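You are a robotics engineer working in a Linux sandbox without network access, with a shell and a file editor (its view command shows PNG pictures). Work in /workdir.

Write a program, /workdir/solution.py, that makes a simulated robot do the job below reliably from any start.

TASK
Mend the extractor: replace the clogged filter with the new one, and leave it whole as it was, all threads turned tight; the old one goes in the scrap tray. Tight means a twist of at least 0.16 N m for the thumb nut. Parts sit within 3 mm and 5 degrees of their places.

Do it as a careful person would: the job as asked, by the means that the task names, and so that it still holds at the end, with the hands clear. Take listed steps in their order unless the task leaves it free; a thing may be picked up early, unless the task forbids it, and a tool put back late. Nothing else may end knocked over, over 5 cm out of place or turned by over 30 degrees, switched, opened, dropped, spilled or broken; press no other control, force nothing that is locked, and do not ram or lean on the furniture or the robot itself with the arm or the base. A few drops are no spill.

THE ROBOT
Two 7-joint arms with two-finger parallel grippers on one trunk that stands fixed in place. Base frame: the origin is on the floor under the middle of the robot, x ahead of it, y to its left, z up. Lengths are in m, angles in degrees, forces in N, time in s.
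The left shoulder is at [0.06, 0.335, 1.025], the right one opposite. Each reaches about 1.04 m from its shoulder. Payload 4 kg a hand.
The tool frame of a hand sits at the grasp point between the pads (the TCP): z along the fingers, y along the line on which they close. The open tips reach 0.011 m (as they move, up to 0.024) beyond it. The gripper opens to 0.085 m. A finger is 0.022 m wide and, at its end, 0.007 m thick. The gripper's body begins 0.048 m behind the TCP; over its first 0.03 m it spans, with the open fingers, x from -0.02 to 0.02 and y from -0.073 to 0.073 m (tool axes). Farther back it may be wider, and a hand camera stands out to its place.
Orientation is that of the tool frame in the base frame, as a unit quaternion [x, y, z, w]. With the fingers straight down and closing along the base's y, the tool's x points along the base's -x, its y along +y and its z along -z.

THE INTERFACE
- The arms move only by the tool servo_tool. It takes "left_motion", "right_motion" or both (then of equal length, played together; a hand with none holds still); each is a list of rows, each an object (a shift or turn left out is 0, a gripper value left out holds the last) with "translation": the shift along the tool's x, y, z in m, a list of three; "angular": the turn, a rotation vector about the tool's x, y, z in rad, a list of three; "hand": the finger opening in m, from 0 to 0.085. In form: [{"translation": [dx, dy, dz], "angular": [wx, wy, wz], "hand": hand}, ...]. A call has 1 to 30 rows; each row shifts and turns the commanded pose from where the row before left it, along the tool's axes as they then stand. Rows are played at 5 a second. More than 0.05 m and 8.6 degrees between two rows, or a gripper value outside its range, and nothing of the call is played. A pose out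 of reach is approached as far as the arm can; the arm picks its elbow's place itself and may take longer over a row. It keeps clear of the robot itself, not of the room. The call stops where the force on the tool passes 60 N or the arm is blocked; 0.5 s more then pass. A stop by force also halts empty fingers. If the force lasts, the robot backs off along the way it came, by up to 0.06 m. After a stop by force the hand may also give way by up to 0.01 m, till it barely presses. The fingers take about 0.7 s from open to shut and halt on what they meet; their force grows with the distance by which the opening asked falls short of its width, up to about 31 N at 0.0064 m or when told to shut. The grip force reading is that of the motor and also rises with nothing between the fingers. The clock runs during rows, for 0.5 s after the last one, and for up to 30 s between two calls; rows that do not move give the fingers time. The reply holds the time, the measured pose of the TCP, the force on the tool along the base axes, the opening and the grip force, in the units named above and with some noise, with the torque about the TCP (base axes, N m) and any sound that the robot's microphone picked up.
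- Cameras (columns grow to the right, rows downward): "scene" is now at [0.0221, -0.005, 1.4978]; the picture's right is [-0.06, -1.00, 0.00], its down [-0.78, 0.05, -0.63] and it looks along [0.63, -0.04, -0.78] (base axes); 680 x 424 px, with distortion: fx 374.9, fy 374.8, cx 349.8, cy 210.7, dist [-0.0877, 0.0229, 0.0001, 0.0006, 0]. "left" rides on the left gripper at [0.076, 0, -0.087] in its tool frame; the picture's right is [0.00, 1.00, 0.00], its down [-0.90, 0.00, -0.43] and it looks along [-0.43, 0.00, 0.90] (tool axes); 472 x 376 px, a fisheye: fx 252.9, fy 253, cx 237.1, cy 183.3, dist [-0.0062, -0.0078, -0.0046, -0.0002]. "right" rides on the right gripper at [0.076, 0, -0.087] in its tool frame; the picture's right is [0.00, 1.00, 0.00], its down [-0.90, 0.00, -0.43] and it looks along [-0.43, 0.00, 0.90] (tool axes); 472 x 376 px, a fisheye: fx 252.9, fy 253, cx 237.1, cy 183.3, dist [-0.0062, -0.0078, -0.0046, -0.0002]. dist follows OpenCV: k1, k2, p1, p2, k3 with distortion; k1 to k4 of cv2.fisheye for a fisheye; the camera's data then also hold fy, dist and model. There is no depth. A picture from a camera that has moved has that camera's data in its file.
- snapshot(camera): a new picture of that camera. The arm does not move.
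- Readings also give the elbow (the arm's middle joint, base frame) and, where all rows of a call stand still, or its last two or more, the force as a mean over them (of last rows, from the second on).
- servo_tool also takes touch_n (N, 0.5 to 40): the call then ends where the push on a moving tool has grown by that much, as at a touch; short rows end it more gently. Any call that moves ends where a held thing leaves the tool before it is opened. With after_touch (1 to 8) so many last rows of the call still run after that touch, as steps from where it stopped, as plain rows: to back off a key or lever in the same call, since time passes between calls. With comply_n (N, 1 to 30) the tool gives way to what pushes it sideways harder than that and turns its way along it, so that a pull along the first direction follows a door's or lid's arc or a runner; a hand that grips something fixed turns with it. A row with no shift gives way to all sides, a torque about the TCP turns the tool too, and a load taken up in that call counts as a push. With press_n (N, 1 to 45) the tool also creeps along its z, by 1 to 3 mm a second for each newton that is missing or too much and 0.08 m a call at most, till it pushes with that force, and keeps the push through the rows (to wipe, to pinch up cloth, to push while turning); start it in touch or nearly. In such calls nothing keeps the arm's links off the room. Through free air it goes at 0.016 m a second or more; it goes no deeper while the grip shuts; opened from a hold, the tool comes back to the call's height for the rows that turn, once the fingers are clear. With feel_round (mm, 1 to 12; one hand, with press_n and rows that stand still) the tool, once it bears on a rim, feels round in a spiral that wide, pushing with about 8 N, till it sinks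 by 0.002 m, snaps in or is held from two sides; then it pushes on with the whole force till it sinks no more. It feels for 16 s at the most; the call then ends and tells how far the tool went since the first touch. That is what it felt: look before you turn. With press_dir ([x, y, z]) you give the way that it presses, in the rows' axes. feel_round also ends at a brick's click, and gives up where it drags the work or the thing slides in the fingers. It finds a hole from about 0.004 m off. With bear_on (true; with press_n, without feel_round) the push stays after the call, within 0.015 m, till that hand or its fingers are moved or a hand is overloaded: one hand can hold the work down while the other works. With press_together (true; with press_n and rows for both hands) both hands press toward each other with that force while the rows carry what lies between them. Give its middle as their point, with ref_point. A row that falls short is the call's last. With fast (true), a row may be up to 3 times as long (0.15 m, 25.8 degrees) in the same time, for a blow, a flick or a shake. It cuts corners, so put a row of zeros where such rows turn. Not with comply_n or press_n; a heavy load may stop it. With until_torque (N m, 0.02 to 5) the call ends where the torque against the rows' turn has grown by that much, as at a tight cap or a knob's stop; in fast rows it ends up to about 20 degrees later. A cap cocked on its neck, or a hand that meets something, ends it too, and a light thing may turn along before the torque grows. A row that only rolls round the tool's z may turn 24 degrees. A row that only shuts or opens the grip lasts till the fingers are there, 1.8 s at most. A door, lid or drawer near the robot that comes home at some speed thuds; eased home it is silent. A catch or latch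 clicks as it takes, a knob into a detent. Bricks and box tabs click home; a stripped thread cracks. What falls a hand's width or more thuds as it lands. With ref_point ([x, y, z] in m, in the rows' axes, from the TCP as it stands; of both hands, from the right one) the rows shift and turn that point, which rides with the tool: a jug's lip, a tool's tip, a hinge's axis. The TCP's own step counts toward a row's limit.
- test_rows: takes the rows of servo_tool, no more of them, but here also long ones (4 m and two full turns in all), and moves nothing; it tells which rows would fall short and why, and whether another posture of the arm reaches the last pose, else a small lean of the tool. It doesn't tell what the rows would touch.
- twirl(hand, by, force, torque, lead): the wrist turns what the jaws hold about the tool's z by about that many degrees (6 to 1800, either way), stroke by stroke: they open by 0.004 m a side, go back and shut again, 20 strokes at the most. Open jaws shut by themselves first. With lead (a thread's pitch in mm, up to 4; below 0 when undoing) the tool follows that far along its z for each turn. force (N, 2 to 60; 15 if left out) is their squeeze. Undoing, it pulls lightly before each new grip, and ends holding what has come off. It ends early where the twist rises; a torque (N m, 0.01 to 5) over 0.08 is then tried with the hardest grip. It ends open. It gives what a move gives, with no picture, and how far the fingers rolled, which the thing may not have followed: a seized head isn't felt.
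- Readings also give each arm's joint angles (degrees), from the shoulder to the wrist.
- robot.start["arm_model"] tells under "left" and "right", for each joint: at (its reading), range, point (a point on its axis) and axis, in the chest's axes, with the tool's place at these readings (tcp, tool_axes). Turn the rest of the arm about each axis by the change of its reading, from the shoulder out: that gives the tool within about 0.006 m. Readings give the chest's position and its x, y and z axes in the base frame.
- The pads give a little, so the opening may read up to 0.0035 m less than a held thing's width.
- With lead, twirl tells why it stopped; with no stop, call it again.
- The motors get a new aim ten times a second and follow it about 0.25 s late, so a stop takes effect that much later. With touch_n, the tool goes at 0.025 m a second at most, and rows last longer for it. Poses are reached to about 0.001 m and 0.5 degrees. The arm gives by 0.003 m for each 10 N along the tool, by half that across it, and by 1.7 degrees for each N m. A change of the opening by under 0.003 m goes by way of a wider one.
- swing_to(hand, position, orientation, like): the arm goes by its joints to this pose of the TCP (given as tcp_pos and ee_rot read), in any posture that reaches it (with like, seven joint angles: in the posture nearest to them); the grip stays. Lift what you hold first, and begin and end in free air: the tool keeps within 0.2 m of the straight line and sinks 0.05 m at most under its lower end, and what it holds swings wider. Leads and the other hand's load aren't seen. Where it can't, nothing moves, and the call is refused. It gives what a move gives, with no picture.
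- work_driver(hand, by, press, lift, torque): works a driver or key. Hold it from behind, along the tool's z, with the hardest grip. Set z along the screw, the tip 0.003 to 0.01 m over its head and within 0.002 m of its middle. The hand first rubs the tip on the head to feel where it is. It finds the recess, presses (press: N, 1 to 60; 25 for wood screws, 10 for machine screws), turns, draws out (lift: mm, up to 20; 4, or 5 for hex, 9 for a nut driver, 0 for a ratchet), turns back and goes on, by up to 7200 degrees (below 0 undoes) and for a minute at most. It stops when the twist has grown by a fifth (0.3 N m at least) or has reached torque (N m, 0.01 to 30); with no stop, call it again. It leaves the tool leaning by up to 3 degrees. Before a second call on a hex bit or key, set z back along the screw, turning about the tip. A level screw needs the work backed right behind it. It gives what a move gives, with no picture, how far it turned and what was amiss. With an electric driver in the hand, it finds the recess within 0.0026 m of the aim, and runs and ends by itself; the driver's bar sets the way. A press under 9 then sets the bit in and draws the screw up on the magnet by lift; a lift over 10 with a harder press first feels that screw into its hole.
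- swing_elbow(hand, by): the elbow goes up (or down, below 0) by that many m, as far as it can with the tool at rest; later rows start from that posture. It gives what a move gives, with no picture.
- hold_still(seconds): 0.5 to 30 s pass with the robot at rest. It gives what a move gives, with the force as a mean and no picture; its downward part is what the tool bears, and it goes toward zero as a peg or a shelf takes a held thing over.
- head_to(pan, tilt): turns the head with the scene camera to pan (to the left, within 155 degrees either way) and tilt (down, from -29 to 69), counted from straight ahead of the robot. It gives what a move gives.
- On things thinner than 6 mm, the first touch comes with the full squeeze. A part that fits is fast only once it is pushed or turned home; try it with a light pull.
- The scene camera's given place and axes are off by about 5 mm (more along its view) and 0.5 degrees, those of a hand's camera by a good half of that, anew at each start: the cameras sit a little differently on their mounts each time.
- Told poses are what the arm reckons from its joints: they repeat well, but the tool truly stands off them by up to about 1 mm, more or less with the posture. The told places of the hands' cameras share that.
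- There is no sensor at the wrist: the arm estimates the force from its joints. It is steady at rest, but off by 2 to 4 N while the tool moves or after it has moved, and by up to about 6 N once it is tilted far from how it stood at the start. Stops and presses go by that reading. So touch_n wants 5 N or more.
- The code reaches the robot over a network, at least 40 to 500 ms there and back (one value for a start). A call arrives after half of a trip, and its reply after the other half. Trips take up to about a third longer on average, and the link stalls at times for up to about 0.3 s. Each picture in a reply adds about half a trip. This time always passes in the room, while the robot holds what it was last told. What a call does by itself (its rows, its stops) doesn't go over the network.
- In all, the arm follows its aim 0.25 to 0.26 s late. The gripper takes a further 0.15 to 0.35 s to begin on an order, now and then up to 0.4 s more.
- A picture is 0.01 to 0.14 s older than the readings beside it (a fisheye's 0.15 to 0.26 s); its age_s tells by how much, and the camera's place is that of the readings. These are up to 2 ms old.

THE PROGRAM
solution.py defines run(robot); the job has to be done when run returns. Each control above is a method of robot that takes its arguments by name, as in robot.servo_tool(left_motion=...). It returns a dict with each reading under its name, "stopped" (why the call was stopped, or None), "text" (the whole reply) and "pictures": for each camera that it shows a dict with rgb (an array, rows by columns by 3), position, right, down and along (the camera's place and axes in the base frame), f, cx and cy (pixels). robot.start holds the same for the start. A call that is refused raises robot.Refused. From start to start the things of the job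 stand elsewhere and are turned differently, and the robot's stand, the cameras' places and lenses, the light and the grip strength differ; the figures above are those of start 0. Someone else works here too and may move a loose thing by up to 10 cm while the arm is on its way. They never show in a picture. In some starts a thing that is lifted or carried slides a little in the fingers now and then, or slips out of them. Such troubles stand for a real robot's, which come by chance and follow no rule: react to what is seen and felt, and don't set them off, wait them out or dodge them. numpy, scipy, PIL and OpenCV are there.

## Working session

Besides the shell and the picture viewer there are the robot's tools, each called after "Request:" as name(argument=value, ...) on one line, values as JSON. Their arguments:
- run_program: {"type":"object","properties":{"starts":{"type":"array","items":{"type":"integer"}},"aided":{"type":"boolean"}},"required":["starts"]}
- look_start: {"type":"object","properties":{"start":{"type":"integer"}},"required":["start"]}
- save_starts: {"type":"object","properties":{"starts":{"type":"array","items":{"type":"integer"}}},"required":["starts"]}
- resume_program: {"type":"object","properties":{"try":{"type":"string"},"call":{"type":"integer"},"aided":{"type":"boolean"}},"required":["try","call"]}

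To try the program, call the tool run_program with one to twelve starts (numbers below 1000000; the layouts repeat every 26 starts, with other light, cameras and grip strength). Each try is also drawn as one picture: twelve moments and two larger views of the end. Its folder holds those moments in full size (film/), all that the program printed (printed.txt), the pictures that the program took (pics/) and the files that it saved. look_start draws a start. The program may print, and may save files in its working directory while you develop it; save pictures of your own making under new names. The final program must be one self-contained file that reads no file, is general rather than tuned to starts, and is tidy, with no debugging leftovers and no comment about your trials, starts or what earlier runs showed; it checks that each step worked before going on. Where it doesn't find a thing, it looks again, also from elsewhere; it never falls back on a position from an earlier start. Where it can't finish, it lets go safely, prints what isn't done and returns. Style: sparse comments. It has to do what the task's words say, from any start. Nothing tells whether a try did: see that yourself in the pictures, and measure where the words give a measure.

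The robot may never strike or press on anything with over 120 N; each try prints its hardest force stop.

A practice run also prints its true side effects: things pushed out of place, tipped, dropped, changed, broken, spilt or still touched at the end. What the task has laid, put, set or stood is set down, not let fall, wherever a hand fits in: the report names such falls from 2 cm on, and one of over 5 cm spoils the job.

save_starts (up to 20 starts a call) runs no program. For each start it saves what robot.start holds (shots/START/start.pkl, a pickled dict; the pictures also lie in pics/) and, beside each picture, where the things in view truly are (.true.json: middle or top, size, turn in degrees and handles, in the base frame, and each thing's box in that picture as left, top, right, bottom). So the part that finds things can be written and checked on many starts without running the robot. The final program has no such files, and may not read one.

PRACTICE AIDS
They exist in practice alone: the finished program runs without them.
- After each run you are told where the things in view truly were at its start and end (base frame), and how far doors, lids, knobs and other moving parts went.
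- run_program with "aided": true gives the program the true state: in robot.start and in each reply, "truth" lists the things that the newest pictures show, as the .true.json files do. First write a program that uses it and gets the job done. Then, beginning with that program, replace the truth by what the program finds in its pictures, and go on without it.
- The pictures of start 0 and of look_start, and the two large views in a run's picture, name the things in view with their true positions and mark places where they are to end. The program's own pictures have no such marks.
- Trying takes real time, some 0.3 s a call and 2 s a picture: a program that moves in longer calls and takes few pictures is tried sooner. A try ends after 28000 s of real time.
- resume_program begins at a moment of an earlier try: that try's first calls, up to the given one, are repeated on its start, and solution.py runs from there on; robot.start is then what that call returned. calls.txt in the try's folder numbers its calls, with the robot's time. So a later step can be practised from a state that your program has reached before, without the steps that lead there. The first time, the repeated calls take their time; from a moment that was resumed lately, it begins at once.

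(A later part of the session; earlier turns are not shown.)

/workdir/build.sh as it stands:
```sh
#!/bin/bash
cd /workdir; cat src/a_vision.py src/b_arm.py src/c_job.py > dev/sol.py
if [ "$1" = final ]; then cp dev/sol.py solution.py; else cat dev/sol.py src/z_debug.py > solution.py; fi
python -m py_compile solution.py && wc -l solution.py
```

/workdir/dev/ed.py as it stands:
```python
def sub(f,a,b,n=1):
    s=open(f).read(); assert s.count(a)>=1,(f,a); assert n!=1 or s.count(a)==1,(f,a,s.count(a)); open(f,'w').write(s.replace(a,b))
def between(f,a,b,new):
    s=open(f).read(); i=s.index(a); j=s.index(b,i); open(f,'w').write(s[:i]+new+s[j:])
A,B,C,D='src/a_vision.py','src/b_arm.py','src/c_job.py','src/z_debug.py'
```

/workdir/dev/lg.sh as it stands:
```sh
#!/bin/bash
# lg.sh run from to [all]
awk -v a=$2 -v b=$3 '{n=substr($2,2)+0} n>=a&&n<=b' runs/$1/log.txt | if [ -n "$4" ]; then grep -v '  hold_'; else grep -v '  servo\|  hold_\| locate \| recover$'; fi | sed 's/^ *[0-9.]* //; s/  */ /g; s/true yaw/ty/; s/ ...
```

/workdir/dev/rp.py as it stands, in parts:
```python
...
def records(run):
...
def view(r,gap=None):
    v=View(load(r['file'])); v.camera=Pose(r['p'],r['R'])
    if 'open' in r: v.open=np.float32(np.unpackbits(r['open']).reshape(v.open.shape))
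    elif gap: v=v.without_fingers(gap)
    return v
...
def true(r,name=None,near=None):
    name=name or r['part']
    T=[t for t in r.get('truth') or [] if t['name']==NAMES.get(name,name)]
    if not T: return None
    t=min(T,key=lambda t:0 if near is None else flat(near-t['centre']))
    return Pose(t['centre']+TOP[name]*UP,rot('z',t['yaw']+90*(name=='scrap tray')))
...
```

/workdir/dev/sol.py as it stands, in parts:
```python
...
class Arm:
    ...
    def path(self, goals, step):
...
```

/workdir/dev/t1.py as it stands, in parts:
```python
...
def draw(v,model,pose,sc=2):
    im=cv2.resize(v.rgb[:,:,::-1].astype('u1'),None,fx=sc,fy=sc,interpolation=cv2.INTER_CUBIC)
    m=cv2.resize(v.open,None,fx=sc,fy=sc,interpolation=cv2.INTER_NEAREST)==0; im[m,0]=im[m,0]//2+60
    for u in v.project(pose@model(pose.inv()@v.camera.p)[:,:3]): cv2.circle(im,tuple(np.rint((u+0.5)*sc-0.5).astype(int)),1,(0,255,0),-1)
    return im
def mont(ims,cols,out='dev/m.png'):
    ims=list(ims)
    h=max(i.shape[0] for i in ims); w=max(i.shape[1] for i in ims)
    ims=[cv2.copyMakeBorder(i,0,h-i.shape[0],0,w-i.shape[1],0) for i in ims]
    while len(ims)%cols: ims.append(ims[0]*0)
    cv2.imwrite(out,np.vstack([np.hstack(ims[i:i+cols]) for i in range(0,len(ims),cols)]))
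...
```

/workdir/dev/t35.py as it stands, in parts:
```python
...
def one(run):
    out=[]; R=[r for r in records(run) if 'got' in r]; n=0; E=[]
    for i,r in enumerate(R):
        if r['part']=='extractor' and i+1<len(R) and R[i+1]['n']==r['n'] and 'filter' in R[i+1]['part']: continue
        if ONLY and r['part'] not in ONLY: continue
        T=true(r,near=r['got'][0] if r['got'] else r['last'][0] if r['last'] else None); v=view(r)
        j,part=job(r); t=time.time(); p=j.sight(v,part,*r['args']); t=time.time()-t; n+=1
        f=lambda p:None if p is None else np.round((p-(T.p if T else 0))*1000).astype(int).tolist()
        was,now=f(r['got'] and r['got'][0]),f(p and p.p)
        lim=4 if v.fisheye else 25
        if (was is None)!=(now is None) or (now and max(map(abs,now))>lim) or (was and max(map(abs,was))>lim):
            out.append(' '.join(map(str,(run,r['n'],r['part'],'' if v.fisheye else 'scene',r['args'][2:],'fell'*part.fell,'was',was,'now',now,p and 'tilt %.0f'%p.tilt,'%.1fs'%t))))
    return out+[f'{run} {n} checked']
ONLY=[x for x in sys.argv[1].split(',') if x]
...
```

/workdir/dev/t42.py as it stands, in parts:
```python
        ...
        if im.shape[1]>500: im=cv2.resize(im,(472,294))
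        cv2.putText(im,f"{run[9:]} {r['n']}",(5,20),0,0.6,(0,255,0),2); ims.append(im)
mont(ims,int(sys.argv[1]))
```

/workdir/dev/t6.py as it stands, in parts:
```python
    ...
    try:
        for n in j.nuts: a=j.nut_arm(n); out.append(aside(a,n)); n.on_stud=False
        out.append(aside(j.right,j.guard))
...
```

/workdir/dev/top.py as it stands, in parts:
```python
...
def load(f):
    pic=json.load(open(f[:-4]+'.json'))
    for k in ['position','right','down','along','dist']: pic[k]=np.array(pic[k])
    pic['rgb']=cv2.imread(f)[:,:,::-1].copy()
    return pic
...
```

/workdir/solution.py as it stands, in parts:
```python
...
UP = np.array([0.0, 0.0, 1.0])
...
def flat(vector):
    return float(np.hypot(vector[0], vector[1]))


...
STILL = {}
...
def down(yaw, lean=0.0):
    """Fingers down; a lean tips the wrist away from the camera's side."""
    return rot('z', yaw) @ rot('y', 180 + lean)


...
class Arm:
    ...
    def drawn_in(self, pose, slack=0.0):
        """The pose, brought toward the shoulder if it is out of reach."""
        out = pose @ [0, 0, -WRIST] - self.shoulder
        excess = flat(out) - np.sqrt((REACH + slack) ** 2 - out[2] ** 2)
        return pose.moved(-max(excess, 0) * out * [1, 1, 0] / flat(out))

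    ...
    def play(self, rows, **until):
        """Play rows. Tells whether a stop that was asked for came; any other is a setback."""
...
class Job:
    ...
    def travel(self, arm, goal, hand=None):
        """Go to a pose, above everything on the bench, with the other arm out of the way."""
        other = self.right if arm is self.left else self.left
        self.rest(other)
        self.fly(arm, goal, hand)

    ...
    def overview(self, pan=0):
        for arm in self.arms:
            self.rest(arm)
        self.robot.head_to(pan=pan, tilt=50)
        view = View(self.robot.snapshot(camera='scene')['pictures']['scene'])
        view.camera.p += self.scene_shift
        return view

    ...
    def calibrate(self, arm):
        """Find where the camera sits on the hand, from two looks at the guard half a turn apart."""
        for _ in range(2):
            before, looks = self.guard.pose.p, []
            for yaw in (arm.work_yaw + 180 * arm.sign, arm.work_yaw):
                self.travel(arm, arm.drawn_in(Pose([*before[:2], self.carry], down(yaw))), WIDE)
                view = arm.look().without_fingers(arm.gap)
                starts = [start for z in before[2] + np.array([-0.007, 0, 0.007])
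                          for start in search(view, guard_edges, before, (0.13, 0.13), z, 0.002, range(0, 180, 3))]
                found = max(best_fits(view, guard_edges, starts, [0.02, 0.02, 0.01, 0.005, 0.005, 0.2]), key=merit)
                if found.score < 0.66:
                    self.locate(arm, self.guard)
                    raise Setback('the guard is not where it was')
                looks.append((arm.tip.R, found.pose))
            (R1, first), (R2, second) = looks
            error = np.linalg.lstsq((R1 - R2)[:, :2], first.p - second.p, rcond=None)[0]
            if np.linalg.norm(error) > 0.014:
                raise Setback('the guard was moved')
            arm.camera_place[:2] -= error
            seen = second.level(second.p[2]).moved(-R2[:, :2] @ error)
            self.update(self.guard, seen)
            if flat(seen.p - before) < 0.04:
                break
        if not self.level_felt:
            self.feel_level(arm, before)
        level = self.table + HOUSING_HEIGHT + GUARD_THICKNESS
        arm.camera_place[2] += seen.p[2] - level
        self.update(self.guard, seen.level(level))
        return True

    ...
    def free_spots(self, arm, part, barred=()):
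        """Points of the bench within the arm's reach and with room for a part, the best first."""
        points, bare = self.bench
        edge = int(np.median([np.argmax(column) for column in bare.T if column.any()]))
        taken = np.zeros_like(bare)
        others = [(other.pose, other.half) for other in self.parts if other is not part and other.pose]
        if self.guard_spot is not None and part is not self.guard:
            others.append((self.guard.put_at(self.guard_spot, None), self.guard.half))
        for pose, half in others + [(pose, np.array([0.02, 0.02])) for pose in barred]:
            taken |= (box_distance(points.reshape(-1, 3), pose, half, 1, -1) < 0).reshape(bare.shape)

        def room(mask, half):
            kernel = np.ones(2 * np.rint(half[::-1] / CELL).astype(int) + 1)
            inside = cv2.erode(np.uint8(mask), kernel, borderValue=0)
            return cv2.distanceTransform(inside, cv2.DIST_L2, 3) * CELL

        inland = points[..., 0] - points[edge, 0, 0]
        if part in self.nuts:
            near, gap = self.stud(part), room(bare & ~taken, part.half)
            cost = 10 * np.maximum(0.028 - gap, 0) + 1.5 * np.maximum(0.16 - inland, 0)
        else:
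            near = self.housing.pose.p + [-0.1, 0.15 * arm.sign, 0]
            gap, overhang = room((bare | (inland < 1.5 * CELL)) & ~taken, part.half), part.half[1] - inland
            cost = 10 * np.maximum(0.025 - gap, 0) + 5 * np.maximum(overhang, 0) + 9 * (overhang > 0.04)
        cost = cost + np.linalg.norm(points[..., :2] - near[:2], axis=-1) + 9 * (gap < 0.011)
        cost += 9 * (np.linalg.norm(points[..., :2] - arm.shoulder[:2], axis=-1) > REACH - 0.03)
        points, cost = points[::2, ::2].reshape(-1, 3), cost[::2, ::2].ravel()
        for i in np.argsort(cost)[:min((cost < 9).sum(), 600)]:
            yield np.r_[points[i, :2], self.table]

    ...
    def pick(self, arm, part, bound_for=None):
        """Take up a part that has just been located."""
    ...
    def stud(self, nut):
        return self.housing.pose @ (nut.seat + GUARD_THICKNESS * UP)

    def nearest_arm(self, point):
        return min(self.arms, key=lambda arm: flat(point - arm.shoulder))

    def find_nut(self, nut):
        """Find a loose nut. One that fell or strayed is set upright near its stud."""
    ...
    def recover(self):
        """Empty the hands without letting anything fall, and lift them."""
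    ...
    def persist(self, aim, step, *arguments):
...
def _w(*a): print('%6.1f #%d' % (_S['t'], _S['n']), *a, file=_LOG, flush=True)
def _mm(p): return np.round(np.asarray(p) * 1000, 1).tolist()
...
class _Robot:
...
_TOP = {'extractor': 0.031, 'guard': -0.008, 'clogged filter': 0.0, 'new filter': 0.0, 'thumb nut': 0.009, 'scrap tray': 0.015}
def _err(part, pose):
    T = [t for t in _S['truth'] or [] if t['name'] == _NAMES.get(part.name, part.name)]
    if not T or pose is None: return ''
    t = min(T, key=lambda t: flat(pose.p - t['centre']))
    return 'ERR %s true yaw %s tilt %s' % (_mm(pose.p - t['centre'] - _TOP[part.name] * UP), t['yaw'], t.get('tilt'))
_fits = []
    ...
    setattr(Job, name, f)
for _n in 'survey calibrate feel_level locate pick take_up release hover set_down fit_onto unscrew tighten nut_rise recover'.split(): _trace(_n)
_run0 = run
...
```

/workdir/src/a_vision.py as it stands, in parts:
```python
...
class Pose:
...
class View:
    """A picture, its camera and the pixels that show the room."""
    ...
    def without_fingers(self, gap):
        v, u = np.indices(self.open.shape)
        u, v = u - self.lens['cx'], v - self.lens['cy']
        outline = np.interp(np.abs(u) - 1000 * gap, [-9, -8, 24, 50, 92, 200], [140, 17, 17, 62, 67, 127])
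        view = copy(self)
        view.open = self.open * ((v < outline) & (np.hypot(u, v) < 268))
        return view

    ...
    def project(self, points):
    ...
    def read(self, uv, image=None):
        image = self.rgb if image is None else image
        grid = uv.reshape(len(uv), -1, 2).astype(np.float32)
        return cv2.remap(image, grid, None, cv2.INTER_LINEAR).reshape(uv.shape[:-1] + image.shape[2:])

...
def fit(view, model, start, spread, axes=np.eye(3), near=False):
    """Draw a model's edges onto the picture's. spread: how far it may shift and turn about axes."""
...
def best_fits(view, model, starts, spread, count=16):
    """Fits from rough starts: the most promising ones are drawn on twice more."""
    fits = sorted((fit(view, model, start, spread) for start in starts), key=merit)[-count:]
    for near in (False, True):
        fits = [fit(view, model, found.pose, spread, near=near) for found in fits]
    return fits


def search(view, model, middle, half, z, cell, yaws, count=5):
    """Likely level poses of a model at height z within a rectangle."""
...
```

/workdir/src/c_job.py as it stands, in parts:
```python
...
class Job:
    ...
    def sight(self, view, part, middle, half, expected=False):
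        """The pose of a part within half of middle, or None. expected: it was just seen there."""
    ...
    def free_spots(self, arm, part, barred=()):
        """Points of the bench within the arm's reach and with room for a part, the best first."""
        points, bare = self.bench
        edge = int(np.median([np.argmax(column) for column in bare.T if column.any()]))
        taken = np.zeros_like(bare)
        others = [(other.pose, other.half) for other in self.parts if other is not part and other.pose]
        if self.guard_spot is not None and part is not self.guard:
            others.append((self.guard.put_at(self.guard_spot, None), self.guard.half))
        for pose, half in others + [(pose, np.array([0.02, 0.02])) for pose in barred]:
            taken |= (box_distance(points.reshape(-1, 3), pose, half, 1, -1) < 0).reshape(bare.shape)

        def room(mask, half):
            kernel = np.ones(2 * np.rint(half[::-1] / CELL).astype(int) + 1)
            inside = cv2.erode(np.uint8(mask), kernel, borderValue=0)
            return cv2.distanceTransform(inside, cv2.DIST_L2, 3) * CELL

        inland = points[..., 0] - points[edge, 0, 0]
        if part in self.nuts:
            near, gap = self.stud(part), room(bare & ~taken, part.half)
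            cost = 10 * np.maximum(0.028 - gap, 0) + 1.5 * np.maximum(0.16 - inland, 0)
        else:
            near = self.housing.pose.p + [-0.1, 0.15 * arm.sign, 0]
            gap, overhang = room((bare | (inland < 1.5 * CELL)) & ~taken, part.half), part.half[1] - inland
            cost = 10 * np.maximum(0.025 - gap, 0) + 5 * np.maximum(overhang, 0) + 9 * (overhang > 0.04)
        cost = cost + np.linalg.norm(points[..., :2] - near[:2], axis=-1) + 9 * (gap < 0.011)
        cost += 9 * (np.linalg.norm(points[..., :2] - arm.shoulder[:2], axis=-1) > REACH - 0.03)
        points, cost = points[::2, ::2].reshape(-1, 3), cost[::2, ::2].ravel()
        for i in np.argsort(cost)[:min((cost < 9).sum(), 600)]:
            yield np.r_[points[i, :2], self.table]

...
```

```bash
cd /workdir; python - <<'E'
import sys; sys.path[:0]=['dev']
from ed import *
sub(C,"[(pose, np.array([0.02, 0.02])) for pose in barred]","[(Pose(pose.p), np.array([0.02, 0.02])) for pose in barred]")
s=open('dev/t35.py').read()
s=s.replace("f=lambda p:None if p is None else np.round((p-(T.p if T else 0))*1000).astype(int).tolist()","f=lambda p:None if p is None else np.round((p-(T.p if T else 0))*1000).astype(int).tolist()\n        if p and r['got'] and v.fisheye: E.append(np.abs(p.p-r['got'][0])*1000)")
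s=s.replace("[f'{run} {n} checked']","[f'{run} {n} checked; change max {np.round(np.max(E,0),1)} mean {np.round(np.mean(E,0),2)}']")
open('dev/t35.py','w').write(s)
E
./build.sh; export OMP_NUM_THREADS=1; time python dev/t35.py 'thumb nut' 015_start12 015_start21 015_start15 014_start11 015_start24 015_start23 2>&1 | cut -c1-170 | head -70
```

```text
1539 solution.py
015_start12 73 thumb nut scene () fell was [71, -22, -83] now None None 0.0s
015_start12 85 thumb nut  (False,) fell was [218, 0, -1] now None None 0.7s
015_start12 88 thumb nut  (False,) fell was [237, 83, -1] now None None 0.0s
015_start12 94 thumb nut  (False,) fell was [272, 81, -83] now None None 0.0s
015_start12 100 thumb nut  (False,) fell was [279, 82, -83] now None None 0.0s
015_start12 361 thumb nut scene () fell was [71, -23, -83] now None None 0.0s
015_start12 382 thumb nut scene () fell was [71, -23, -83] now None None 0.0s
015_start12 403 thumb nut scene () fell was [71, -23, -83] now None None 0.0s
015_start12 424 thumb nut scene () fell was [71, -23, -83] now None None 0.0s
015_start12 445 thumb nut scene () fell was [71, -23, -83] now None None 0.0s
015_start12 457 thumb nut  (False,) fell was [211, -2, -1] now None None 0.7s
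015_start12 460 thumb nut  (False,) fell was [241, 89, -19] now None None 0.0s
015_start12 466 thumb nut  (False,) fell was [218, 36, -1] now None None 0.0s
015_start12 475 thumb nut scene () fell was [71, -23, -83] now None None 0.0s
015_start12 496 thumb nut scene () fell was [71, -23, -83] now None None 0.0s
015_start12 517 thumb nut scene () fell was [71, -23, -83] now None None 0.0s
015_start12 88 checked; change max [0.  0.  0.1] mean [0.   0.01 0.01]
015_start21 257 thumb nut  (False,) fell was [-2, 1, 0] now [-1, -1, -18] tilt 180 0.5s
015_start21 260 thumb nut  (False,) fell was [-1, 0, 0] now [-1, 0, -18] tilt 180 0.5s
015_start21 263 thumb nut  (True,) fell was None now [0, 0, -17] tilt 180 0.5s
015_start21 267 thumb nut  (False,) fell was [-1, 0, 0] now [-1, 0, -18] tilt 180 0.5s
015_start21 270 thumb nut  (True,) fell was None now [0, 1, -18] tilt 180 0.5s
015_start21 277 thumb nut  (True,) fell was None now [-1, 0, -18] tilt 180 0.5s
015_start21 281 thumb nut  (False,) fell was [0, 0, 0] now [0, 0, -17] tilt 180 0.4s
015_start21 284 thumb nut  (True,) fell was None now [-1, 0, -18] tilt 180 0.4s
015_start21 288 thumb nut  (False,) fell was [0, 0, 0] now [0, 0, -18] tilt 180 0.4s
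015_start21 291 thumb nut  (True,) fell was None now [-1, 0, -18] tilt 180 0.4s
015_start21 298 thumb nut  (True,) fell was None now [0, 0, -18] tilt 180 0.4s
015_start21 302 thumb nut  (False,) fell was [-1, 0, 0] now [-1, 0, -18] tilt 180 0.4s
015_start21 305 thumb nut  (True,) fell was None now [-1, 0, -18] tilt 180 0.4s
015_start21 30 checked; change max [ 0.9  1.1 17.9] mean [0.05 0.16 4.64]
015_start15 29 checked; change max [0.  0.  0.1] mean [0.   0.   0.01]
014_start11 26 checked; change max [0.  0.1 0.1] mean [0.01 0.01 0.01]
015_start24 26 checked; change max [0.  0.1 0.1] mean [0.01 0.01 0.01]
015_start23 26 checked; change max [0.  0.  0.1] mean [0.01 0.   0.01]
real	0m21.957s
user	0m41.716s
sys	0m0.231s
```

```bash
cd /workdir; sed -i 's/a=j.nut_arm(n)/a=j.nearest_arm(j.stud(n))/' dev/t6.py; export OMP_NUM_THREADS=1
cat > dev/t44.py <<'E'
import sys; sys.path[:0]=['dev']
from rp import *
import re,time
for d in sorted(glob.glob('runs/015*')):
    run=d[5:]; R=records(run); r=[q for q in R if q['part']=='scrap tray'][0]
    g=Pose(*r['parts'][1][0]); T=true(r,'guard')
    pics=[f for f in sorted(glob.glob(d+'/pics/*.png')) if not os.path.basename(f).startswith('000') and 'scene' not in f][:2]
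    out=[]
    for f in pics:
        v=View(load(f)).without_fingers(0.085); before=g.p; t=time.time()
        starts = [start for z in before[2] + np.array([-0.007, 0, 0.007]) for start in search(v, guard_edges, before, (0.13, 0.13), z, 0.002, range(0, 180, 3))]
        found = max(best_fits(v, guard_edges, starts, [0.02, 0.02, 0.01, 0.005, 0.005, 0.2]), key=merit)
        old=max((fit(v,guard_edges,s,[0.02, 0.02, 0.01, 0.005, 0.005, 0.2]) for s in starts[5:10]),key=lambda f:f.score)
        out.append('%s %.2f (old %.2f) %.1fs'%(np.round((found.pose.p-T.p)*1000,1).tolist(),found.score,old.score,time.time()-t))
    print(run,'scene dz %.0f'%((g.p-T.p)[2]*1000),*out)
E
python dev/t44.py > /tmp/t44.txt 2>&1 & python dev/t6.py; wait; cat /tmp/t44.txt
```

```text
0 l [-28, -134] r [28, -134] r [-156, -94] (-134 lean 7) (-90 lean 8)
1 l [-44, -134] r [12, -134] r [-156, -150] (-47 lean 7) (-90 lean 8)
2 l [-108, 98] r [-20, -126] r [-140, -190] (-5 lean 8) (-90 lean 8)
3 l [-156, 82] r [12, -142] r [-148, -30] (-155 lean 7) (-90 lean 8)
4 l [-108, 74] r [12, -142] r [-140, -190] (-5 lean 8) (-90 lean 8)
5 l [-108, 98] r [4, -134] r [-124, -198] (-254 lean 7) (-90 lean 8)
6 l [-108, 90] r [-4, -134] r [-156, -86] (-148 lean 7) (-90 lean 8)
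7 l [-108, 98] r [-4, -142] r [-124, -198] (-232 lean 8) (-90 lean 8)
8 l [-108, 66] r [4, -142] r [-156, -110] (-36 lean 8) (-90 lean 8)
9 l [-92, 122] r [36, -142] r [-156, -86] (-170 lean 7) (-90 lean 8)
10 l [-20, 114] r [92, -150] r [-164, -102] (-131 lean 7) (-90 lean 8)
11 l [-60, 138] r [4, -134] r [-156, -150] (-88 lean 7) (-90 lean 8)
12 r [-108, 58] r [-20, -134] r [-124, -206] (-80 lean 8) (-90 lean 8)
13 l [-108, 82] r [12, -134] r [-156, -38] (-107 lean 8) (-90 lean 8)
14 l [-108, 66] r [-4, -326] r [-156, -70] (-148 lean 7) (-90 lean 8)
15 l [-108, 74] r [-36, -142] r [-148, -182] (-129 lean 7) (-90 lean 8)
16 l [-108, 58] l [-108, -70] r [-140, -198] (-171 lean 25) (-90 lean 26)
17 the extractor, the new filter and the scrap tray are not all to be seen
18 l [20, 114] r [92, -158] r [-164, -70] (-129 lean 7) (-90 lean 8)
19 l [-108, 98] r [4, -142] r [-156, -94] (-116 lean 7) (-90 lean 8)
20 l [-108, 66] r [4, -134] r [-156, -54] (-34 lean 8) (-90 lean 8)
21 l [20, 114] r [36, -142] r [-164, -70] (-34 lean 8) (-90 lean 8)
22 l [-108, 98] r [4, -134] r [-108, -198] (-220 lean 13) (-90 lean 13)
23 l [-108, 98] l [-44, -118] r [-148, -182] (-72 lean 23) (-90 lean 23)
24 l [-108, 74] r [-12, -134] r [-148, -182] (-144 lean 8) (-90 lean 8)
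25 r [-108, 74] r [-108, -70] r [-116, -206] (-92 lean 8) (-90 lean 8)
015_start12 scene dz 0 [0.9, -0.6, -0.7] 0.82 (old 0.82) 2.4s [-0.2, 0.3, -0.7] 0.82 (old 0.82) 2.3s
015_start13 scene dz 14 [-2.7, 0.6, -2.6] 0.81 (old 0.52) 2.3s [4.1, -0.6, -2.8] 0.79 (old 0.40) 2.3s
015_start14 scene dz -1 [0.6, 3.8, -4.3] 0.80 (old 0.80) 2.3s [-0.3, -5.4, -4.4] 0.69 (old 0.68) 2.3s
015_start15 scene dz 4 [3.3, 0.4, 1.7] 0.85 (old 0.84) 2.5s [-4.1, 0.4, 1.9] 0.81 (old 0.81) 2.5s
015_start17 scene dz 4 [0.0, -2.7, 3.8] 0.80 (old 0.80) 2.4s [0.3, 4.4, 4.1] 0.78 (old 0.78) 2.3s
015_start18 scene dz -1 [1.4, -1.2, -4.9] 0.82 (old 0.82) 2.3s [0.1, 0.2, -5.1] 0.81 (old 0.81) 2.3s
015_start19 scene dz 12 [-6.2, 3.9, -3.1] 0.82 (old 0.47) 2.3s [1.5, -4.2, -4.4] 0.79 (old 0.40) 2.3s
015_start20 scene dz 3 [1.7, 3.6, -0.7] 0.84 (old 0.84) 2.2s [-2.6, -2.4, -0.9] 0.83 (old 0.83) 2.3s
015_start21 scene dz 1 [0.8, 0.1, -0.6] 0.83 (old 0.81) 2.4s [-0.6, -1.6, -0.1] 0.82 (old 0.82) 2.3s
015_start23 scene dz 4 [-4.9, 2.6, 4.9] 0.79 (old 0.79) 2.3s [5.4, -2.9, 5.1] 0.81 (old 0.81) 2.3s
015_start24 scene dz 4 [-2.3, -0.3, -0.4] 0.80 (old 0.79) 2.4s [1.2, 1.2, 0.2] 0.77 (old 0.77) 2.4s
015_start25 scene dz -3 [-5.5, -4.7, 4.1] 0.78 (old 0.77) 2.4s [4.5, 3.9, 3.8] 0.74 (old 0.53) 2.3s
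```

```bash
cd /workdir; python - <<'E'
import sys; sys.path[:0]=['dev']
from ed import *
sub(C,"cost = 10 * np.maximum(0.028 - gap, 0) + 1.5 * np.maximum(0.16 - inland, 0)","cost = 10 * np.maximum(0.033 - gap, 0) + np.maximum(0.16 - inland, 0)")
sub(C,"if found.score < 0.66:","if found.score < 0.62:")
sub(D,"    return 'ERR %s true yaw %s tilt %s' % (_mm(pose.p - t['centre'] - _TOP[part.name] * UP), t['yaw'], t.get('tilt'))","    return 'ERR %s true yaw %s tilt %s' % (_mm(pose.p - t['centre'] - _TOP[part.name] * pose.R[:, 2]), t['yaw'], t.get('tilt'))")
sub(D,"nut_rise recover'.split()","nut_rise recover find_nut'.split()")
sub(D,"> 2000","> 3500")
E
cat > dev/z_drop.py <<'E'


def _drops(robot):
    job = Job(robot); rng = np.random.default_rng(int(1e4 * sum(robot.start['left_tcp_pos'])) + SEED)
    steps = job.steps()
    for aim, *step in steps:
        job.persist(aim, *step)
        if aim.startswith('calibrate') and job.level_felt and sum(a.view is not None for a in job.arms) == 2: break
    job.nuts.sort(key=lambda nut: -nut.pose.p[1])
    nuts = list(job.nuts[::rng.choice([-1, 1])]); nut = nuts.pop()
    job.guard_spot = next(job.free_spots(job.right, job.guard), None)
    job.persist('off', job.take_nut_off, nut)
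    for k in range(DROPS):
        arm = job.nearest_arm(job.stud(nut))
        try:
            job.pick(arm, nut)
            where = rng.choice(['here', 'here', 'guard', 'edge'])
            h = job.housing.pose.p
            xy = {'here': arm.tip.p, 'guard': h + rng.uniform(-0.05, 0.05, 3), 'edge': job.stud(nut) + rng.uniform(-0.03, 0.03, 3)}[where]
            lean = rng.uniform(-25, 40); z = job.carry - (where == 'here') * rng.uniform(0, 0.05)
            job.travel(arm, arm.drawn_in(Pose([*xy[:2], z], down(arm.yaw, lean))))
        except Setback as e:
            print('prep', e); job.recover(); job.persist('find', lambda: job.find_nut(nut) or True); continue
        nut.pose, nut.fell, arm.load = arm.tip @ arm.held, True, None
        at = nut.pose.p; arm.play([{'hand': 0.04}, STILL, STILL, STILL, STILL, STILL, STILL, STILL, STILL, STILL]); job.recover()
        job.overview(); other = job.nuts[nut is job.nuts[0]]
        T = [t for t in _S['truth'] if t['name'] == 'thumb nut' and flat(t['centre'] - other.pose.p) > 0.012]
        msg = 'DROP %d %s lean %d from %s -> %s' % (k, where, lean, _mm(at - h), [(_mm(t['centre'] - h), t.get('tilt')) for t in T])
        print(msg); _w(msg); t0 = _S['t']
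        ok = False
        for _ in range(3):
            try: job.find_nut(nut); ok = True; break
            except (Setback, robot.Refused) as e: print('  trouble', e); job.recover()
        T = [t for t in _S['truth'] if t['name'] == 'thumb nut' and flat(t['centre'] - nut.pose.p) < 0.02]
        print('  ', ok, nut.on_stud, '%d s' % (_S['t'] - t0), [(_mm(t['centre'] - h), t.get('tilt')) for t in T], flush=True)
        if not ok or nut.on_stud or _S['t'] > 1500:
            if not nuts or _S['t'] > 1500: break
            nut = nuts.pop(); job.persist('off', job.take_nut_off, nut)
    job.recover()
SEED, DROPS = 0, 6
def run(robot):
    try: _drops(_Robot(robot))
    except Exception: _w(traceback.format_exc()); raise
E
./build.sh; cat dev/z_drop.py >> solution.py; python -m py_compile solution.py
```

```text
1539 solution.py
```

Request:
run_program(starts=[0,21,16], aided=true)

```text
start 0: the program ran to its end; ended at 1135 s after 507 calls; force stops 0; side effects: none; picture: runs/020_start0/film.png
truly, at the start (base frame, m): new filter middle [0.57, -0.232, 0.752], turned 46.0 degrees; filter guard middle [0.648, 0.045, 0.83], turned -90.0 degrees; thumb nut middle [0.648, 0.118, 0.831], turned -90.0 degrees; thumb nut middle [0.648, -0.028, 0.831], turned -90.0 degrees; clogged filter middle [0.648, 0.045, 0.804], turned -90.0 degrees; scrap top [0.607, 0.272, 0.744], turned -86.0 degrees; scrap tray middle [0.607, 0.272, 0.755], turned -86.0 degrees; pink mailer left inner wall middle [0.598, -0.39, 0.741], turned to -0.0 degrees (shut 90.0, open 0.0); fume extractor middle [0.648, 0.045, 0.787], turned -90.0 degrees; pink mailer left front ear middle [0.52, -0.459, 0.741], turned to -0.0 degrees (shut 90.0, open 0.0); pink mailer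 left wall top middle [0.598, -0.42, 0.741], turned to -0.0 degrees (shut 90.0, open 0.0)
truly, at the end (base frame, m): new filter middle [0.57, -0.232, 0.752], turned 46.0 degrees; filter guard middle [0.648, 0.045, 0.83], turned -90.0 degrees; thumb nut middle [0.532, 0.119, 0.749], turned 29.0 degrees; thumb nut middle [0.653, 0.07, 0.83], turned 95.0 degrees; clogged filter middle [0.648, 0.045, 0.804], turned -90.0 degrees; scrap top [0.607, 0.272, 0.744], turned -86.0 degrees; fume extractor middle [0.648, 0.045, 0.787], turned -90.0 degrees; scrap tray middle [0.607, 0.272, 0.755], turned -86.0 degrees; pink mailer left front ear middle [0.52, -0.459, 0.741], turned to -0.0 degrees (shut 90.0, open 0.0); pink mailer left inner wall middle [0.598, -0.39, 0.741], turned to -0.0 degrees (shut 90.0, open 0.0); pink mailer left wall top middle [0.598, -0.42, 0.741], turned to -0.0 degrees (shut 90.0, open 0.0); pink mailer left outer wall middle [0.598, -0.451, 0.741], turned to -0.0 degrees (shut 90.0, open 0.0); pink mailer front wall middle [0.519, -0.565, 0.741], turned to 0.0 degrees (shut 90.0, open 0.0); pink mailer middle [0.598, -0.565, 0.741], turned -90.0 degrees; pink mailer left back ear middle [0.676, -0.459, 0.741], turned to 0.0 degrees (shut 90.0, open 0.0); green lead middle [0.523, 0.522, 0.742]
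truly, parts that move: pink mailer left inner wall turns from 90 (shut) to 0 (open) degrees: -0 at the start, -0 to -0 on the way, -0 at the end; pink mailer left front ear turns from 90 (shut) to 0 (open) degrees: -0 at the start, -0 to -0 on the way, -0 at the end; pink mailer left wall top turns from 90 (shut) to 0 (open) degrees: -0 at the start, -0 to -0 on the way, -0 at the end; pink mailer left outer wall turns from 90 (shut) to 0 (open) degrees: -0 at the start, -0 to -0 on the way, -0 at the end; pink mailer front wall turns from 90 (shut) to 0 (open) degrees: 0 at the start, 0 to 0 on the way, 0 at the end; pink mailer left back ear turns from 90 (shut) to 0 (open) degrees: 0 at the start, 0 to 0 on the way, 0 at the end; pink mailer right front ear turns from 90 (shut) to 0 (open) degrees: -0 at the start, -0 to -0 on the way, -0 at the end; pink mailer left lid wing turns from 90 (shut) to 0 (open) degrees: 0 at the start, 0 to 0 on the way, 0 at the end
Done: find the parts.
Done: calibrate the left camera.
Done: calibrate the right camera.
Done: off.
DROP 0 here lean -2 from [-2.9, -129.2, 25.1] -> [([-2.7, -140.1, -68.4], 0)]
   True False 40 s [([-2.7, -132.1, -68.4], 0)]
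DROP 1 edge lean 32 from [28.8, -66.3, 68.6] -> [([29.3, -44.1, 16.6], 88)]
  trouble the left arm was stopped: stopped in row 6 (left hand): the arm was blocked (hand on something outside); the commanded pose is now the measured one
  trouble the fingers did not close on the thumb nut
   True False 185 s [([-44.7, -146.1, -68.4], 0)]
DROP 2 edge lean 12 from [13.9, -50.4, 71.1] -> [([17.3, -50.1, 11.6], 28)]
  trouble the fingers do not get down beside the thumb nut
  trouble the thumb nut is not seen in the fingers
While clearing the right hand: the thumb nut is not seen in the fingers
While clearing the right hand: the thumb nut is not seen in the fingers
   True False 128 s [([1.3, -137.1, -68.4], 0)]
DROP 3 guard lean 11 from [-13.9, -14.6, 69.8] -> [([-25.7, -43.1, 16.6], 96)]
   True False 73 s [([-51.7, -142.1, -68.4], 0)]
DROP 4 here lean 4 from [-52.6, -143.6, 36.2] -> [([-82.7, -162.1, -68.4], 180)]
   True False 106 s [([2.3, -137.1, -68.4], 0)]
DROP 5 guard lean 4 from [-0.5, 32.9, 69.4] -> [([5.3, 24.9, 12.6], 28)]
  trouble the thumb nut is no longer there
  trouble the thumb nut is no longer there
  trouble the thumb nut is no longer there
   False False 51 s []
Done: off.

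start 21: the program ran to its end; ended at 705 s after 393 calls; force stops 0; side effects: none; picture: runs/020_start21/film.png
truly, at the start (base frame, m): new filter middle [0.557, -0.276, 0.752], turned -35.0 degrees; filter guard middle [0.598, -0.055, 0.83], turned -90.0 degrees; thumb nut middle [0.598, 0.018, 0.831], turned -90.0 degrees; thumb nut middle [0.598, -0.128, 0.831], turned -90.0 degrees; clogged filter middle [0.598, -0.055, 0.804], turned -90.0 degrees; scrap top [0.589, 0.173, 0.744], turned -88.0 degrees; fume extractor middle [0.598, -0.055, 0.787], turned -90.0 degrees; scrap tray middle [0.589, 0.173, 0.755], turned -88.0 degrees; pink mailer left inner wall middle [0.548, -0.49, 0.741], turned to -0.0 degrees (shut 90.0, open 0.0); green lead middle [0.473, 0.422, 0.742]; pink mailer left wall top middle [0.548, -0.52, 0.741], turned to -0.0 degrees (shut 90.0, open 0.0); red lead middle [0.573, 0.422, 0.742]; pink mailer left outer wall middle [0.548, -0.551, 0.741], turned to -0.0 degrees (shut 90.0, open 0.0); pink mailer left front ear middle [0.47, -0.559, 0.741], turned to -0.0 degrees (shut 90.0, open 0.0)
truly, at the end (base frame, m): new filter middle [0.557, -0.276, 0.752], turned -35.0 degrees; filter guard middle [0.598, -0.055, 0.83], turned -90.0 degrees; thumb nut middle [0.615, -0.105, 0.829], turned -112.0 degrees; thumb nut middle [0.598, -0.128, 0.831], turned -90.0 degrees; clogged filter middle [0.598, -0.055, 0.804], turned -90.0 degrees; scrap top [0.589, 0.173, 0.744], turned -88.0 degrees; fume extractor middle [0.598, -0.055, 0.787], turned -90.0 degrees; green lead middle [0.473, 0.422, 0.742]; green plug middle [0.451, 0.544, 0.746], turned -86.0 degrees; red lead middle [0.573, 0.422, 0.742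]; green plug middle [0.495, 0.544, 0.746], turned -98.0 degrees; leaflet middle [0.899, -0.02, 0.873], turned -87.0 degrees; red plug middle [0.551, 0.544, 0.746], turned -82.0 degrees; scrap tray middle [0.589, 0.173, 0.755], turned -88.0 degrees; red plug middle [0.595, 0.544, 0.746], turned -96.0 degrees; pink mailer left inner wall middle [0.548, -0.49, 0.741], turned to -0.0 degrees (shut 90.0, open 0.0)
truly, parts that move: pink mailer left inner wall turns from 90 (shut) to 0 (open) degrees: -0 at the start, -0 to -0 on the way, -0 at the end; pink mailer left wall top turns from 90 (shut) to 0 (open) degrees: -0 at the start, -0 to -0 on the way, -0 at the end; pink mailer left outer wall turns from 90 (shut) to 0 (open) degrees: -0 at the start, -0 to -0 on the way, -0 at the end; pink mailer left front ear turns from 90 (shut) to 0 (open) degrees: -0 at the start, -0 to -0 on the way, -0 at the end; pink mailer left back ear turns from 90 (shut) to 0 (open) degrees: 0 at the start, 0 to 0 on the way, 0 at the end; pink mailer front wall turns from 90 (shut) to 0 (open) degrees: 0 at the start, 0 to 0 on the way, 0 at the end
Done: find the parts.
Done: calibrate the right camera.
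Done: calibrate the left camera.
Done: off.
DROP 0 here lean 29 from [-122.6, 80.3, 22.7] -> [([-138.8, 119.4, -69.7], 180)]
   True False 83 s [([-117.8, 78.4, -69.7], 0)]
prep the thumb nut slipped out of the fingers
Done: find.
DROP 2 here lean -7 from [-115.3, 72.4, 70.7] -> [([-178.8, 219.4, -65.7], 90)]
   True False 56 s [([-118.8, 71.4, -69.7], 0)]
DROP 3 guard lean 12 from [10.8, -44.2, 72.8] -> [([17.2, -49.6, 10.3], 28)]
  trouble the thumb nut is not to be seen
  trouble the thumb nut is not to be seen
  trouble the thumb nut is not to be seen
   False False 88 s [([17.2, -49.6, 10.3], 28)]
Trying to off: the thumb nut is not seen on its stud
Trying to off: the thumb nut is not seen on its stud
Trying to off: the thumb nut is not seen on its stud
Trying to off: the thumb nut is not seen on its stud
Trying to off: the thumb nut is not seen on its stud
Trying to off: the thumb nut is not seen on its stud
Trying to off: the thumb nut is not seen on its stud
Trying to off: the thumb nut is not seen on its stud
prep the thumb nut is no longer there
Done: find.
prep the thumb nut is no longer there
Done: find.

start 16: the program ran to its end; ended at 1154 s after 594 calls; force stops 0; side effects: fx nut1 on the floor; fx nut0 is still touched; picture: runs/020_start16/film.png
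truly, at the start (base frame, m): new filter middle [0.714, -0.141, 0.752], turned 9.0 degrees; filter guard middle [0.698, 0.095, 0.83], turned -90.0 degrees; thumb nut middle [0.698, 0.168, 0.831], turned -90.0 degrees; thumb nut middle [0.698, 0.022, 0.831], turned -90.0 degrees; clogged filter middle [0.698, 0.095, 0.804], turned -90.0 degrees; scrap top [0.635, 0.276, 0.744], turned -91.0 degrees; scrap tray middle [0.635, 0.276, 0.755], turned -91.0 degrees; fume extractor middle [0.698, 0.095, 0.787], turned -90.0 degrees; pink mailer left inner wall middle [0.648, -0.34, 0.741], turned to -0.0 degrees (shut 90.0, open 0.0); pink mailer left wall top middle [0.648, -0.37, 0.741], turned to -0.0 degrees (shut 90.0, open 0.0); pink mailer left front ear middle [0.57, -0.41, 0.741], turned to -0.0 degrees (shut 90.0, open 0.0); pink mailer left outer wall middle [0.648, -0.401, 0.741], turned to -0.0 degrees (shut 90.0, open 0.0); green lead middle [0.573, 0.572, 0.742]; pink mailer left back ear middle [0.726, -0.41, 0.741], turned to 0.0 degrees (shut 90.0, open 0.0)
truly, at the end (base frame, m): new filter middle [0.714, -0.141, 0.752], turned 9.0 degrees; filter guard middle [0.697, 0.096, 0.83], turned -90.0 degrees; thumb nut middle [0.583, 0.214, 0.977], turned 78.0 degrees; clogged filter middle [0.698, 0.095, 0.804], turned -90.0 degrees; scrap top [0.635, 0.276, 0.744], turned -91.0 degrees; scrap tray middle [0.635, 0.276, 0.755], turned -91.0 degrees; fume extractor middle [0.698, 0.095, 0.787], turned -90.0 degrees; pink mailer left front ear middle [0.57, -0.41, 0.741], turned to -0.0 degrees (shut 90.0, open 0.0); pink mailer front wall middle [0.569, -0.515, 0.741], turned to 0.0 degrees (shut 90.0, open 0.0); pink mailer left outer wall middle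 [0.648, -0.401, 0.741], turned to -0.0 degrees (shut 90.0, open 0.0); pink mailer left wall top middle [0.648, -0.37, 0.741], turned to -0.0 degrees (shut 90.0, open 0.0); pink mailer left inner wall middle [0.648, -0.34, 0.741], turned to -0.0 degrees (shut 90.0, open 0.0); pink mailer middle [0.648, -0.515, 0.741], turned -90.0 degrees; pink mailer right front ear middle [0.57, -0.621, 0.741], turned to -0.0 degrees (shut 90.0, open 0.0); pink mailer left back ear middle [0.726, -0.41, 0.741], turned to 0.0 degrees (shut 90.0, open 0.0); pink mailer right outer wall middle [0.648, -0.63, 0.741], turned to -0.0 degrees (shut 90.0, open 0.0)
truly, parts that move: pink mailer left inner wall turns from 90 (shut) to 0 (open) degrees: -0 at the start, -0 to -0 on the way, -0 at the end; pink mailer left wall top turns from 90 (shut) to 0 (open) degrees: -0 at the start, -0 to -0 on the way, -0 at the end; pink mailer left front ear turns from 90 (shut) to 0 (open) degrees: -0 at the start, -0 to -0 on the way, -0 at the end; pink mailer left outer wall turns from 90 (shut) to 0 (open) degrees: -0 at the start, -0 to -0 on the way, -0 at the end; pink mailer left back ear turns from 90 (shut) to 0 (open) degrees: 0 at the start, 0 to 0 on the way, 0 at the end; pink mailer front wall turns from 90 (shut) to 0 (open) degrees: 0 at the start, 0 to 0 on the way, 0 at the end; pink mailer right front ear turns from 90 (shut) to 0 (open) degrees: -0 at the start, -0 to -0 on the way, -0 at the end; pink mailer right outer wall turns from 90 (shut) to 0 (open) degrees: -0 at the start, -0 to -0 on the way, -0 at the end
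 it found no way there; nothing moved
While clearing the left hand: it found no way there; nothing moved
While clearing the left hand: it found no way there; nothing moved
While clearing the left hand: it found no way there; nothing moved
While clearing the left hand: it found no way there; nothing moved
Trying to find: it found no way there; nothing moved
While clearing the left hand: it found no way there; nothing moved
While clearing the left hand: it found no way there; nothing moved
While clearing the left hand: it found no way there; nothing moved
While clearing the left hand: it found no way there; nothing moved
Trying to find: it found no way there; nothing moved
While clearing the left hand: it found no way there; nothing moved
While clearing the left hand: it found no way there; nothing moved
While clearing the left hand: it found no way there; nothing moved
While clearing the left hand: it found no way there; nothing moved
Trying to find: it found no way there; nothing moved
While clearing the left hand: it found no way there; nothing moved
While clearing the left hand: it found no way there; nothing moved
While clearing the left hand: it found no way there; nothing moved
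While clearing the left hand: it found no way there; nothing moved
Trying to find: it found no way there; nothing moved
While clearing the left hand: it found no way there; nothing moved
While clearing the left hand: it found no way there; nothing moved
While clearing the left hand: it found no way there; nothing moved
While clearing the left hand: it found no way there; nothing moved
Trying to find: it found no way there; nothing moved
While clearing the left hand: it found no way there; nothing moved
While clearing the left hand: it found no way there; nothing moved
While clearing the left hand: it found no way there; nothing moved
While clearing the left hand: it found no way there; nothing moved
Trying to find: it found no way there; nothing moved
While clearing the left hand: it found no way there; nothing moved
While clearing the left hand: it found no way there; nothing moved
While clearing the left hand: it found no way there; nothing moved
While clearing the left hand: it found no way there; nothing moved
While clearing the left hand: it found no way there; nothing moved
While clearing the left hand: it found no way there; nothing moved
While clearing the left hand: it found no way there; nothing moved
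While clearing the left hand: it found no way there; nothing moved
```

```bash
cd /workdir; head -22 runs/020_start16/printed.txt | cut -c1-200; n=$(grep -m1 'DROP 1' runs/020_start0/log.txt | awk '{print substr($2,2)}'); W=190 dev/lg.sh 020_start0 $n $((n+42)) all | grep -v ' locate' | sed "s/q3,7/q/; s/ tz [-0-9.]*//" | head -60
```

```text
Done: find the parts.
Done: calibrate the left camera.
Done: calibrate the right camera.
Done: off.
DROP 0 here lean 7 from [-113.9, -60.7, 65.3] -> [([-1100.1, -861.7, -808.2], 180)]
  trouble the thumb nut is not to be seen
  trouble the thumb nut is not to be seen
  trouble the thumb nut is not to be seen
   False False 74 s []
Done: off.
DROP 1 here lean 7 from [-113.1, 49.5, 39.3] -> [([-141.0, -4.7, -68.1], 180), ([-1100.0, -861.7, -808.1], 180)]
   True False 100 s [([-122.0, 48.3, -68.1], 0)]
DROP 2 guard lean -2 from [-43.2, -46.5, 73.3] -> [([-41.0, -50.7, 12.9], 28), ([-1100.0, -861.7, -808.1], 180)]
  trouble the thumb nut is not seen in the fingers
   True False 117 s [([-100.0, 47.3, -68.1], 0)]
DROP 3 here lean 14 from [-96.7, 48.9, 47.8] -> [([-152.0, 49.3, -68.1], 180), ([-1100.0, -861.7, -808.1], 180)]
   True False 142 s [([-122.0, 48.3, -68.1], 0)]
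DROP 4 edge lean -18 from [0.1, 44.3, 72.3] -> [([4.0, 41.3, 13.9], 0), ([-1100.0, -861.7, -808.1], 180)]
   True False 45 s [([-115.0, 48.3, -68.1], 0)]
prep the left arm does not get where it should
While clearing the left hand: it found no way there; nothing moved
While clearing the left hand: it found no way there; nothing moved
#125 DROP 1 edge lean 32 from [28.8, -66.3, 68.6] -> [([29.3, -44.1, 16.6], 88)]
#125 find_nut nut
#126 servo r 15 [676.7, -31.2, 875.3] q -56.3 50.5 f [0.7, -0.2, 0.2] gap 0.0851 0.0 
#128 sight nut [678.2, 9.9, 835.0] y84.2 t89.8 ['0.70/1.00'] others ['0.60', '0.60'] 124 ERR [0.3, -0.0, 0.9] ty 174.0 tilt 88
#129 servo r 2 [677.5, -0.1, 875.6] q -55.5 50.9 f [1.0, 0.4, -0.5] gap 0.0851 0.0 
#131 sight nut [678.1, 9.9, 834.6] y84.3 t90.0 ['0.72/1.00'] others ['0.67', '0.66'] 124 ERR [0.2, -0.1, 0.6] ty 174.0 tilt 88
#131 pick left nut
#132 servo r 16 [417.9, -398.2, 1000.7] q -80.5 69.3 f [2.5, 0.5, -0.4] gap 0.0851 0.2 
#133 servo l 18 [676.1, -3.7, 860.2] q -27.6 99.3 f [0.1, 0.3, -3.8] gap 0.0479 0.1 
#135 sight nut [684.0, 2.4, 834.8] y0.1 t90.0 ['0.55/1.00'] others ['0.54', '0.54'] 124 ERR [-2.0, 1.4, 0.8] ty 174.0 tilt 88
#136 servo l 2 [676.4, -3.5, 875.9] q -27.5 98.1 f [1.8, 2.7, -2.5] gap 0.0479 0.1 
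#137 servo l 21 [677.7, 2.7, 852.2] q 24.0 -22.4 f [0.0, 3.0, 0.1] gap 0.0479 0.1 
#139 sight nut [679.7, 10.1, 834.8] y86.8 t90.0 ['0.72/1.00'] others ['0.65', '0.63'] 194 ERR [2.2, 0.1, 0.8] ty 174.0 tilt 88
#140 servo l 3 [677.8, 2.4, 876.0] q 23.9 -23.3 f [0.9, 3.9, -2.2] gap 0.0479 0.1 
#141 servo l 21 [679.1, -3.4, 859.8] q -27.2 98.4 f [2.0, 2.8, -4.2] gap 0.0479 0.0 
#143 sight nut [685.9, -10.3, 739.7] y-45.4 t180.0 ['0.61/1.00'] others ['0.55', '0.54'] 124 ERR [8.9, -11.3, -85.3] ty 174.0 tilt 88
#144 servo l 2 [678.6, -3.3, 876.2] q -27.2 97.2 f [0.1, 1.9, -2.5] gap 0.0479 0.1 
#145 servo l 6 [694.1, -16.7, 820.7] q -27.6 100.2 f [-0.7, 3.0, 0.0] gap 0.0483 0.0 row 6 : the arm was blocked (hand on something outside) 
#145 !! pick Setback('the left arm was stopped: row 6 : the arm was blocked (hand on something outside); the commanded pose is now the measured one')
#145 recover
#146 servo l 4 [692.8, -17.0, 874.5] q -27.6 96.4 f [-0.4, 3.7, -3.1] gap 0.0479 0.1 
#146 find_nut nut
#147 servo l 16 [420.5, 400.2, 1001.0] q -10.3 99.2 f [0.3, 1.7, -2.2] gap 0.0479 0.0 
#148 servo r 15 [685.6, -48.5, 875.9] q -55.9 52.7 f [0.4, 0.8, -1.3] gap 0.0851 0.0 
#150 sight nut [688.5, 9.7, 834.4] y87.8 t90.0 ['0.83/1.00'] others ['0.70', '0.69'] 124 ERR [0.2, -0.3, 1.4] ty 178.0 tilt 90
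#150 pick left nut
#151 servo r 15 [421.3, -400.4, 999.8] q -79.6 69.9 f [0.0, 0.9, 1.1] gap 0.0851 0.1 
#152 servo l 18 [687.2, -4.4, 859.1] q -26.7 97.3 f [0.0, -0.2, -3.0] gap 0.0479 0.0 
#154 sight nut [693.6, 1.8, 834.7] y-3.6 t90.0 ['0.57/1.00'] others ['0.56', '0.54'] 124 ERR [-3.3, 1.3, 1.7] ty 178.0 tilt 90
#155 servo l 2 [687.9, -4.0, 875.6] q -26.7 96.0 f [-1.2, 1.3, -2.8] gap 0.0479 0.0 
#156 servo l 21 [686.6, 2.4, 852.0] q 21.6 -19.7 f [0.1, 2.3, -0.7] gap 0.0479 0.1 
#158 sight nut [690.5, 10.4, 834.3] y86.9 t90.0 ['0.71/1.00'] others ['0.70', '0.69'] 124 ERR [2.1, 0.4, 1.3] ty 178.0 tilt 90
#159 servo l 3 [687.5, 1.3, 875.7] q 21.4 -21.1 f [1.1, 4.0, -0.9] gap 0.0479 0.2 
#160 servo l 21 [689.6, -2.6, 860.6] q -25.1 98.1 f [1.0, 1.3, -3.8] gap 0.0479 0.1 
#162 sight nut [693.7, 2.4, 834.6] y-0.7 t90.1 ['0.55/1.00'] others ['0.55', '0.53'] 124 ERR [-3.3, 1.5, 1.6] ty 178.0 tilt 90
#163 servo l 2 [689.9, -2.6, 875.1] q -25.1 97.0 f [0.0, 1.6, -2.8] gap 0.0479 0.1 
#164 servo l 21 [686.7, 2.8, 852.6] q 23.1 -22.8 f [1.0, 2.4, -2.0] gap 0.0479 0.1 
#165 servo l 3 [688.5, 2.2, 853.0] q 23.2 -22.7 f [0.2, 3.6, -1.2] gap 0.0479 0.0 
#166 servo l 3 [686.8, 2.2, 852.4] q 23.2 -22.9 f [0.2, 2.6, -2.5] gap 0.0479 0.1 
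#167 servo l 3 [687.8, 3.4, 853.2] q 23.0 -22.8 f [1.0, 3.4, -1.7] gap 0.0479 0.0 
```

```bash
cd /workdir; grep -m1 -B8 -A14 'does not get where' runs/020_start16/log.txt | sed "s/  */ /g; s/ tz [-0-9.]*//" | cut -c1-330; cat > dev/t45.py <<'E'
import sys; sys.path[:0]=['dev']
from rp import *
ims=[]
for a in sys.argv[1:]:
    run,ns=a.split(':'); R=records(run)
    for n in map(int,ns.split(',')):
        r=min([q for q in R if q['part']=='thumb nut' and 'got' in q],key=lambda r:abs(r['n']-n)); v=view(r); j,part=job(r)
        T=true(r,near=r['last'][0]); p=j.sight(v,part,*r['args'])
        model=nut_edges
        im=draw(v,model,p,4) if p else cv2.resize(v.rgb[:,:,::-1].clip(0,255).astype('u1'),None,fx=4,fy=4,interpolation=cv2.INTER_CUBIC)
        c=(v.project(T.p-0.009*UP)*4).astype(int); h=150
        im=cv2.copyMakeBorder(im,h,h,h,h,0)[c[1]:c[1]+2*h,c[0]:c[0]+2*h].copy()
        cv2.putText(im,f"{run[9:]} {r['n']}",(5,20),0,0.6,(0,255,0),2); ims.append(im)
mont(ims,5)
E
python dev/t45.py 020_start0:128,135,139,143,150 && echo ok; grep -n 'DROP' runs/020_start*/log.txt | cut -c1-60
```

```text
ok
runs/020_start0/log.txt:79: 243.5 #82 DROP 0 here lean -2 fr
runs/020_start0/log.txt:124: 318.2 #125 DROP 1 edge lean 32 
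runs/020_start0/log.txt:225: 534.9 #225 DROP 2 edge lean 12 
runs/020_start0/log.txt:322: 696.3 #310 DROP 3 guard lean 11
runs/020_start0/log.txt:377: 804.2 #365 DROP 4 here lean 4 f
runs/020_start0/log.txt:450: 940.1 #436 DROP 5 guard lean 4 
runs/020_start16/log.txt:79: 252.5 #83 DROP 0 here lean 7 fr
runs/020_start16/log.txt:187: 503.3 #199 DROP 1 here lean 7 
runs/020_start16/log.txt:258: 639.9 #268 DROP 2 guard lean -
runs/020_start16/log.txt:338: 793.0 #346 DROP 3 here lean 14
runs/020_start16/log.txt:431: 970.8 #436 DROP 4 edge lean -1
runs/020_start21/log.txt:83: 231.0 #87 DROP 0 here lean 29 f
runs/020_start21/log.txt:192: 406.5 #189 DROP 2 here lean -7
runs/020_start21/log.txt:239: 492.2 #236 DROP 3 guard lean 1
```

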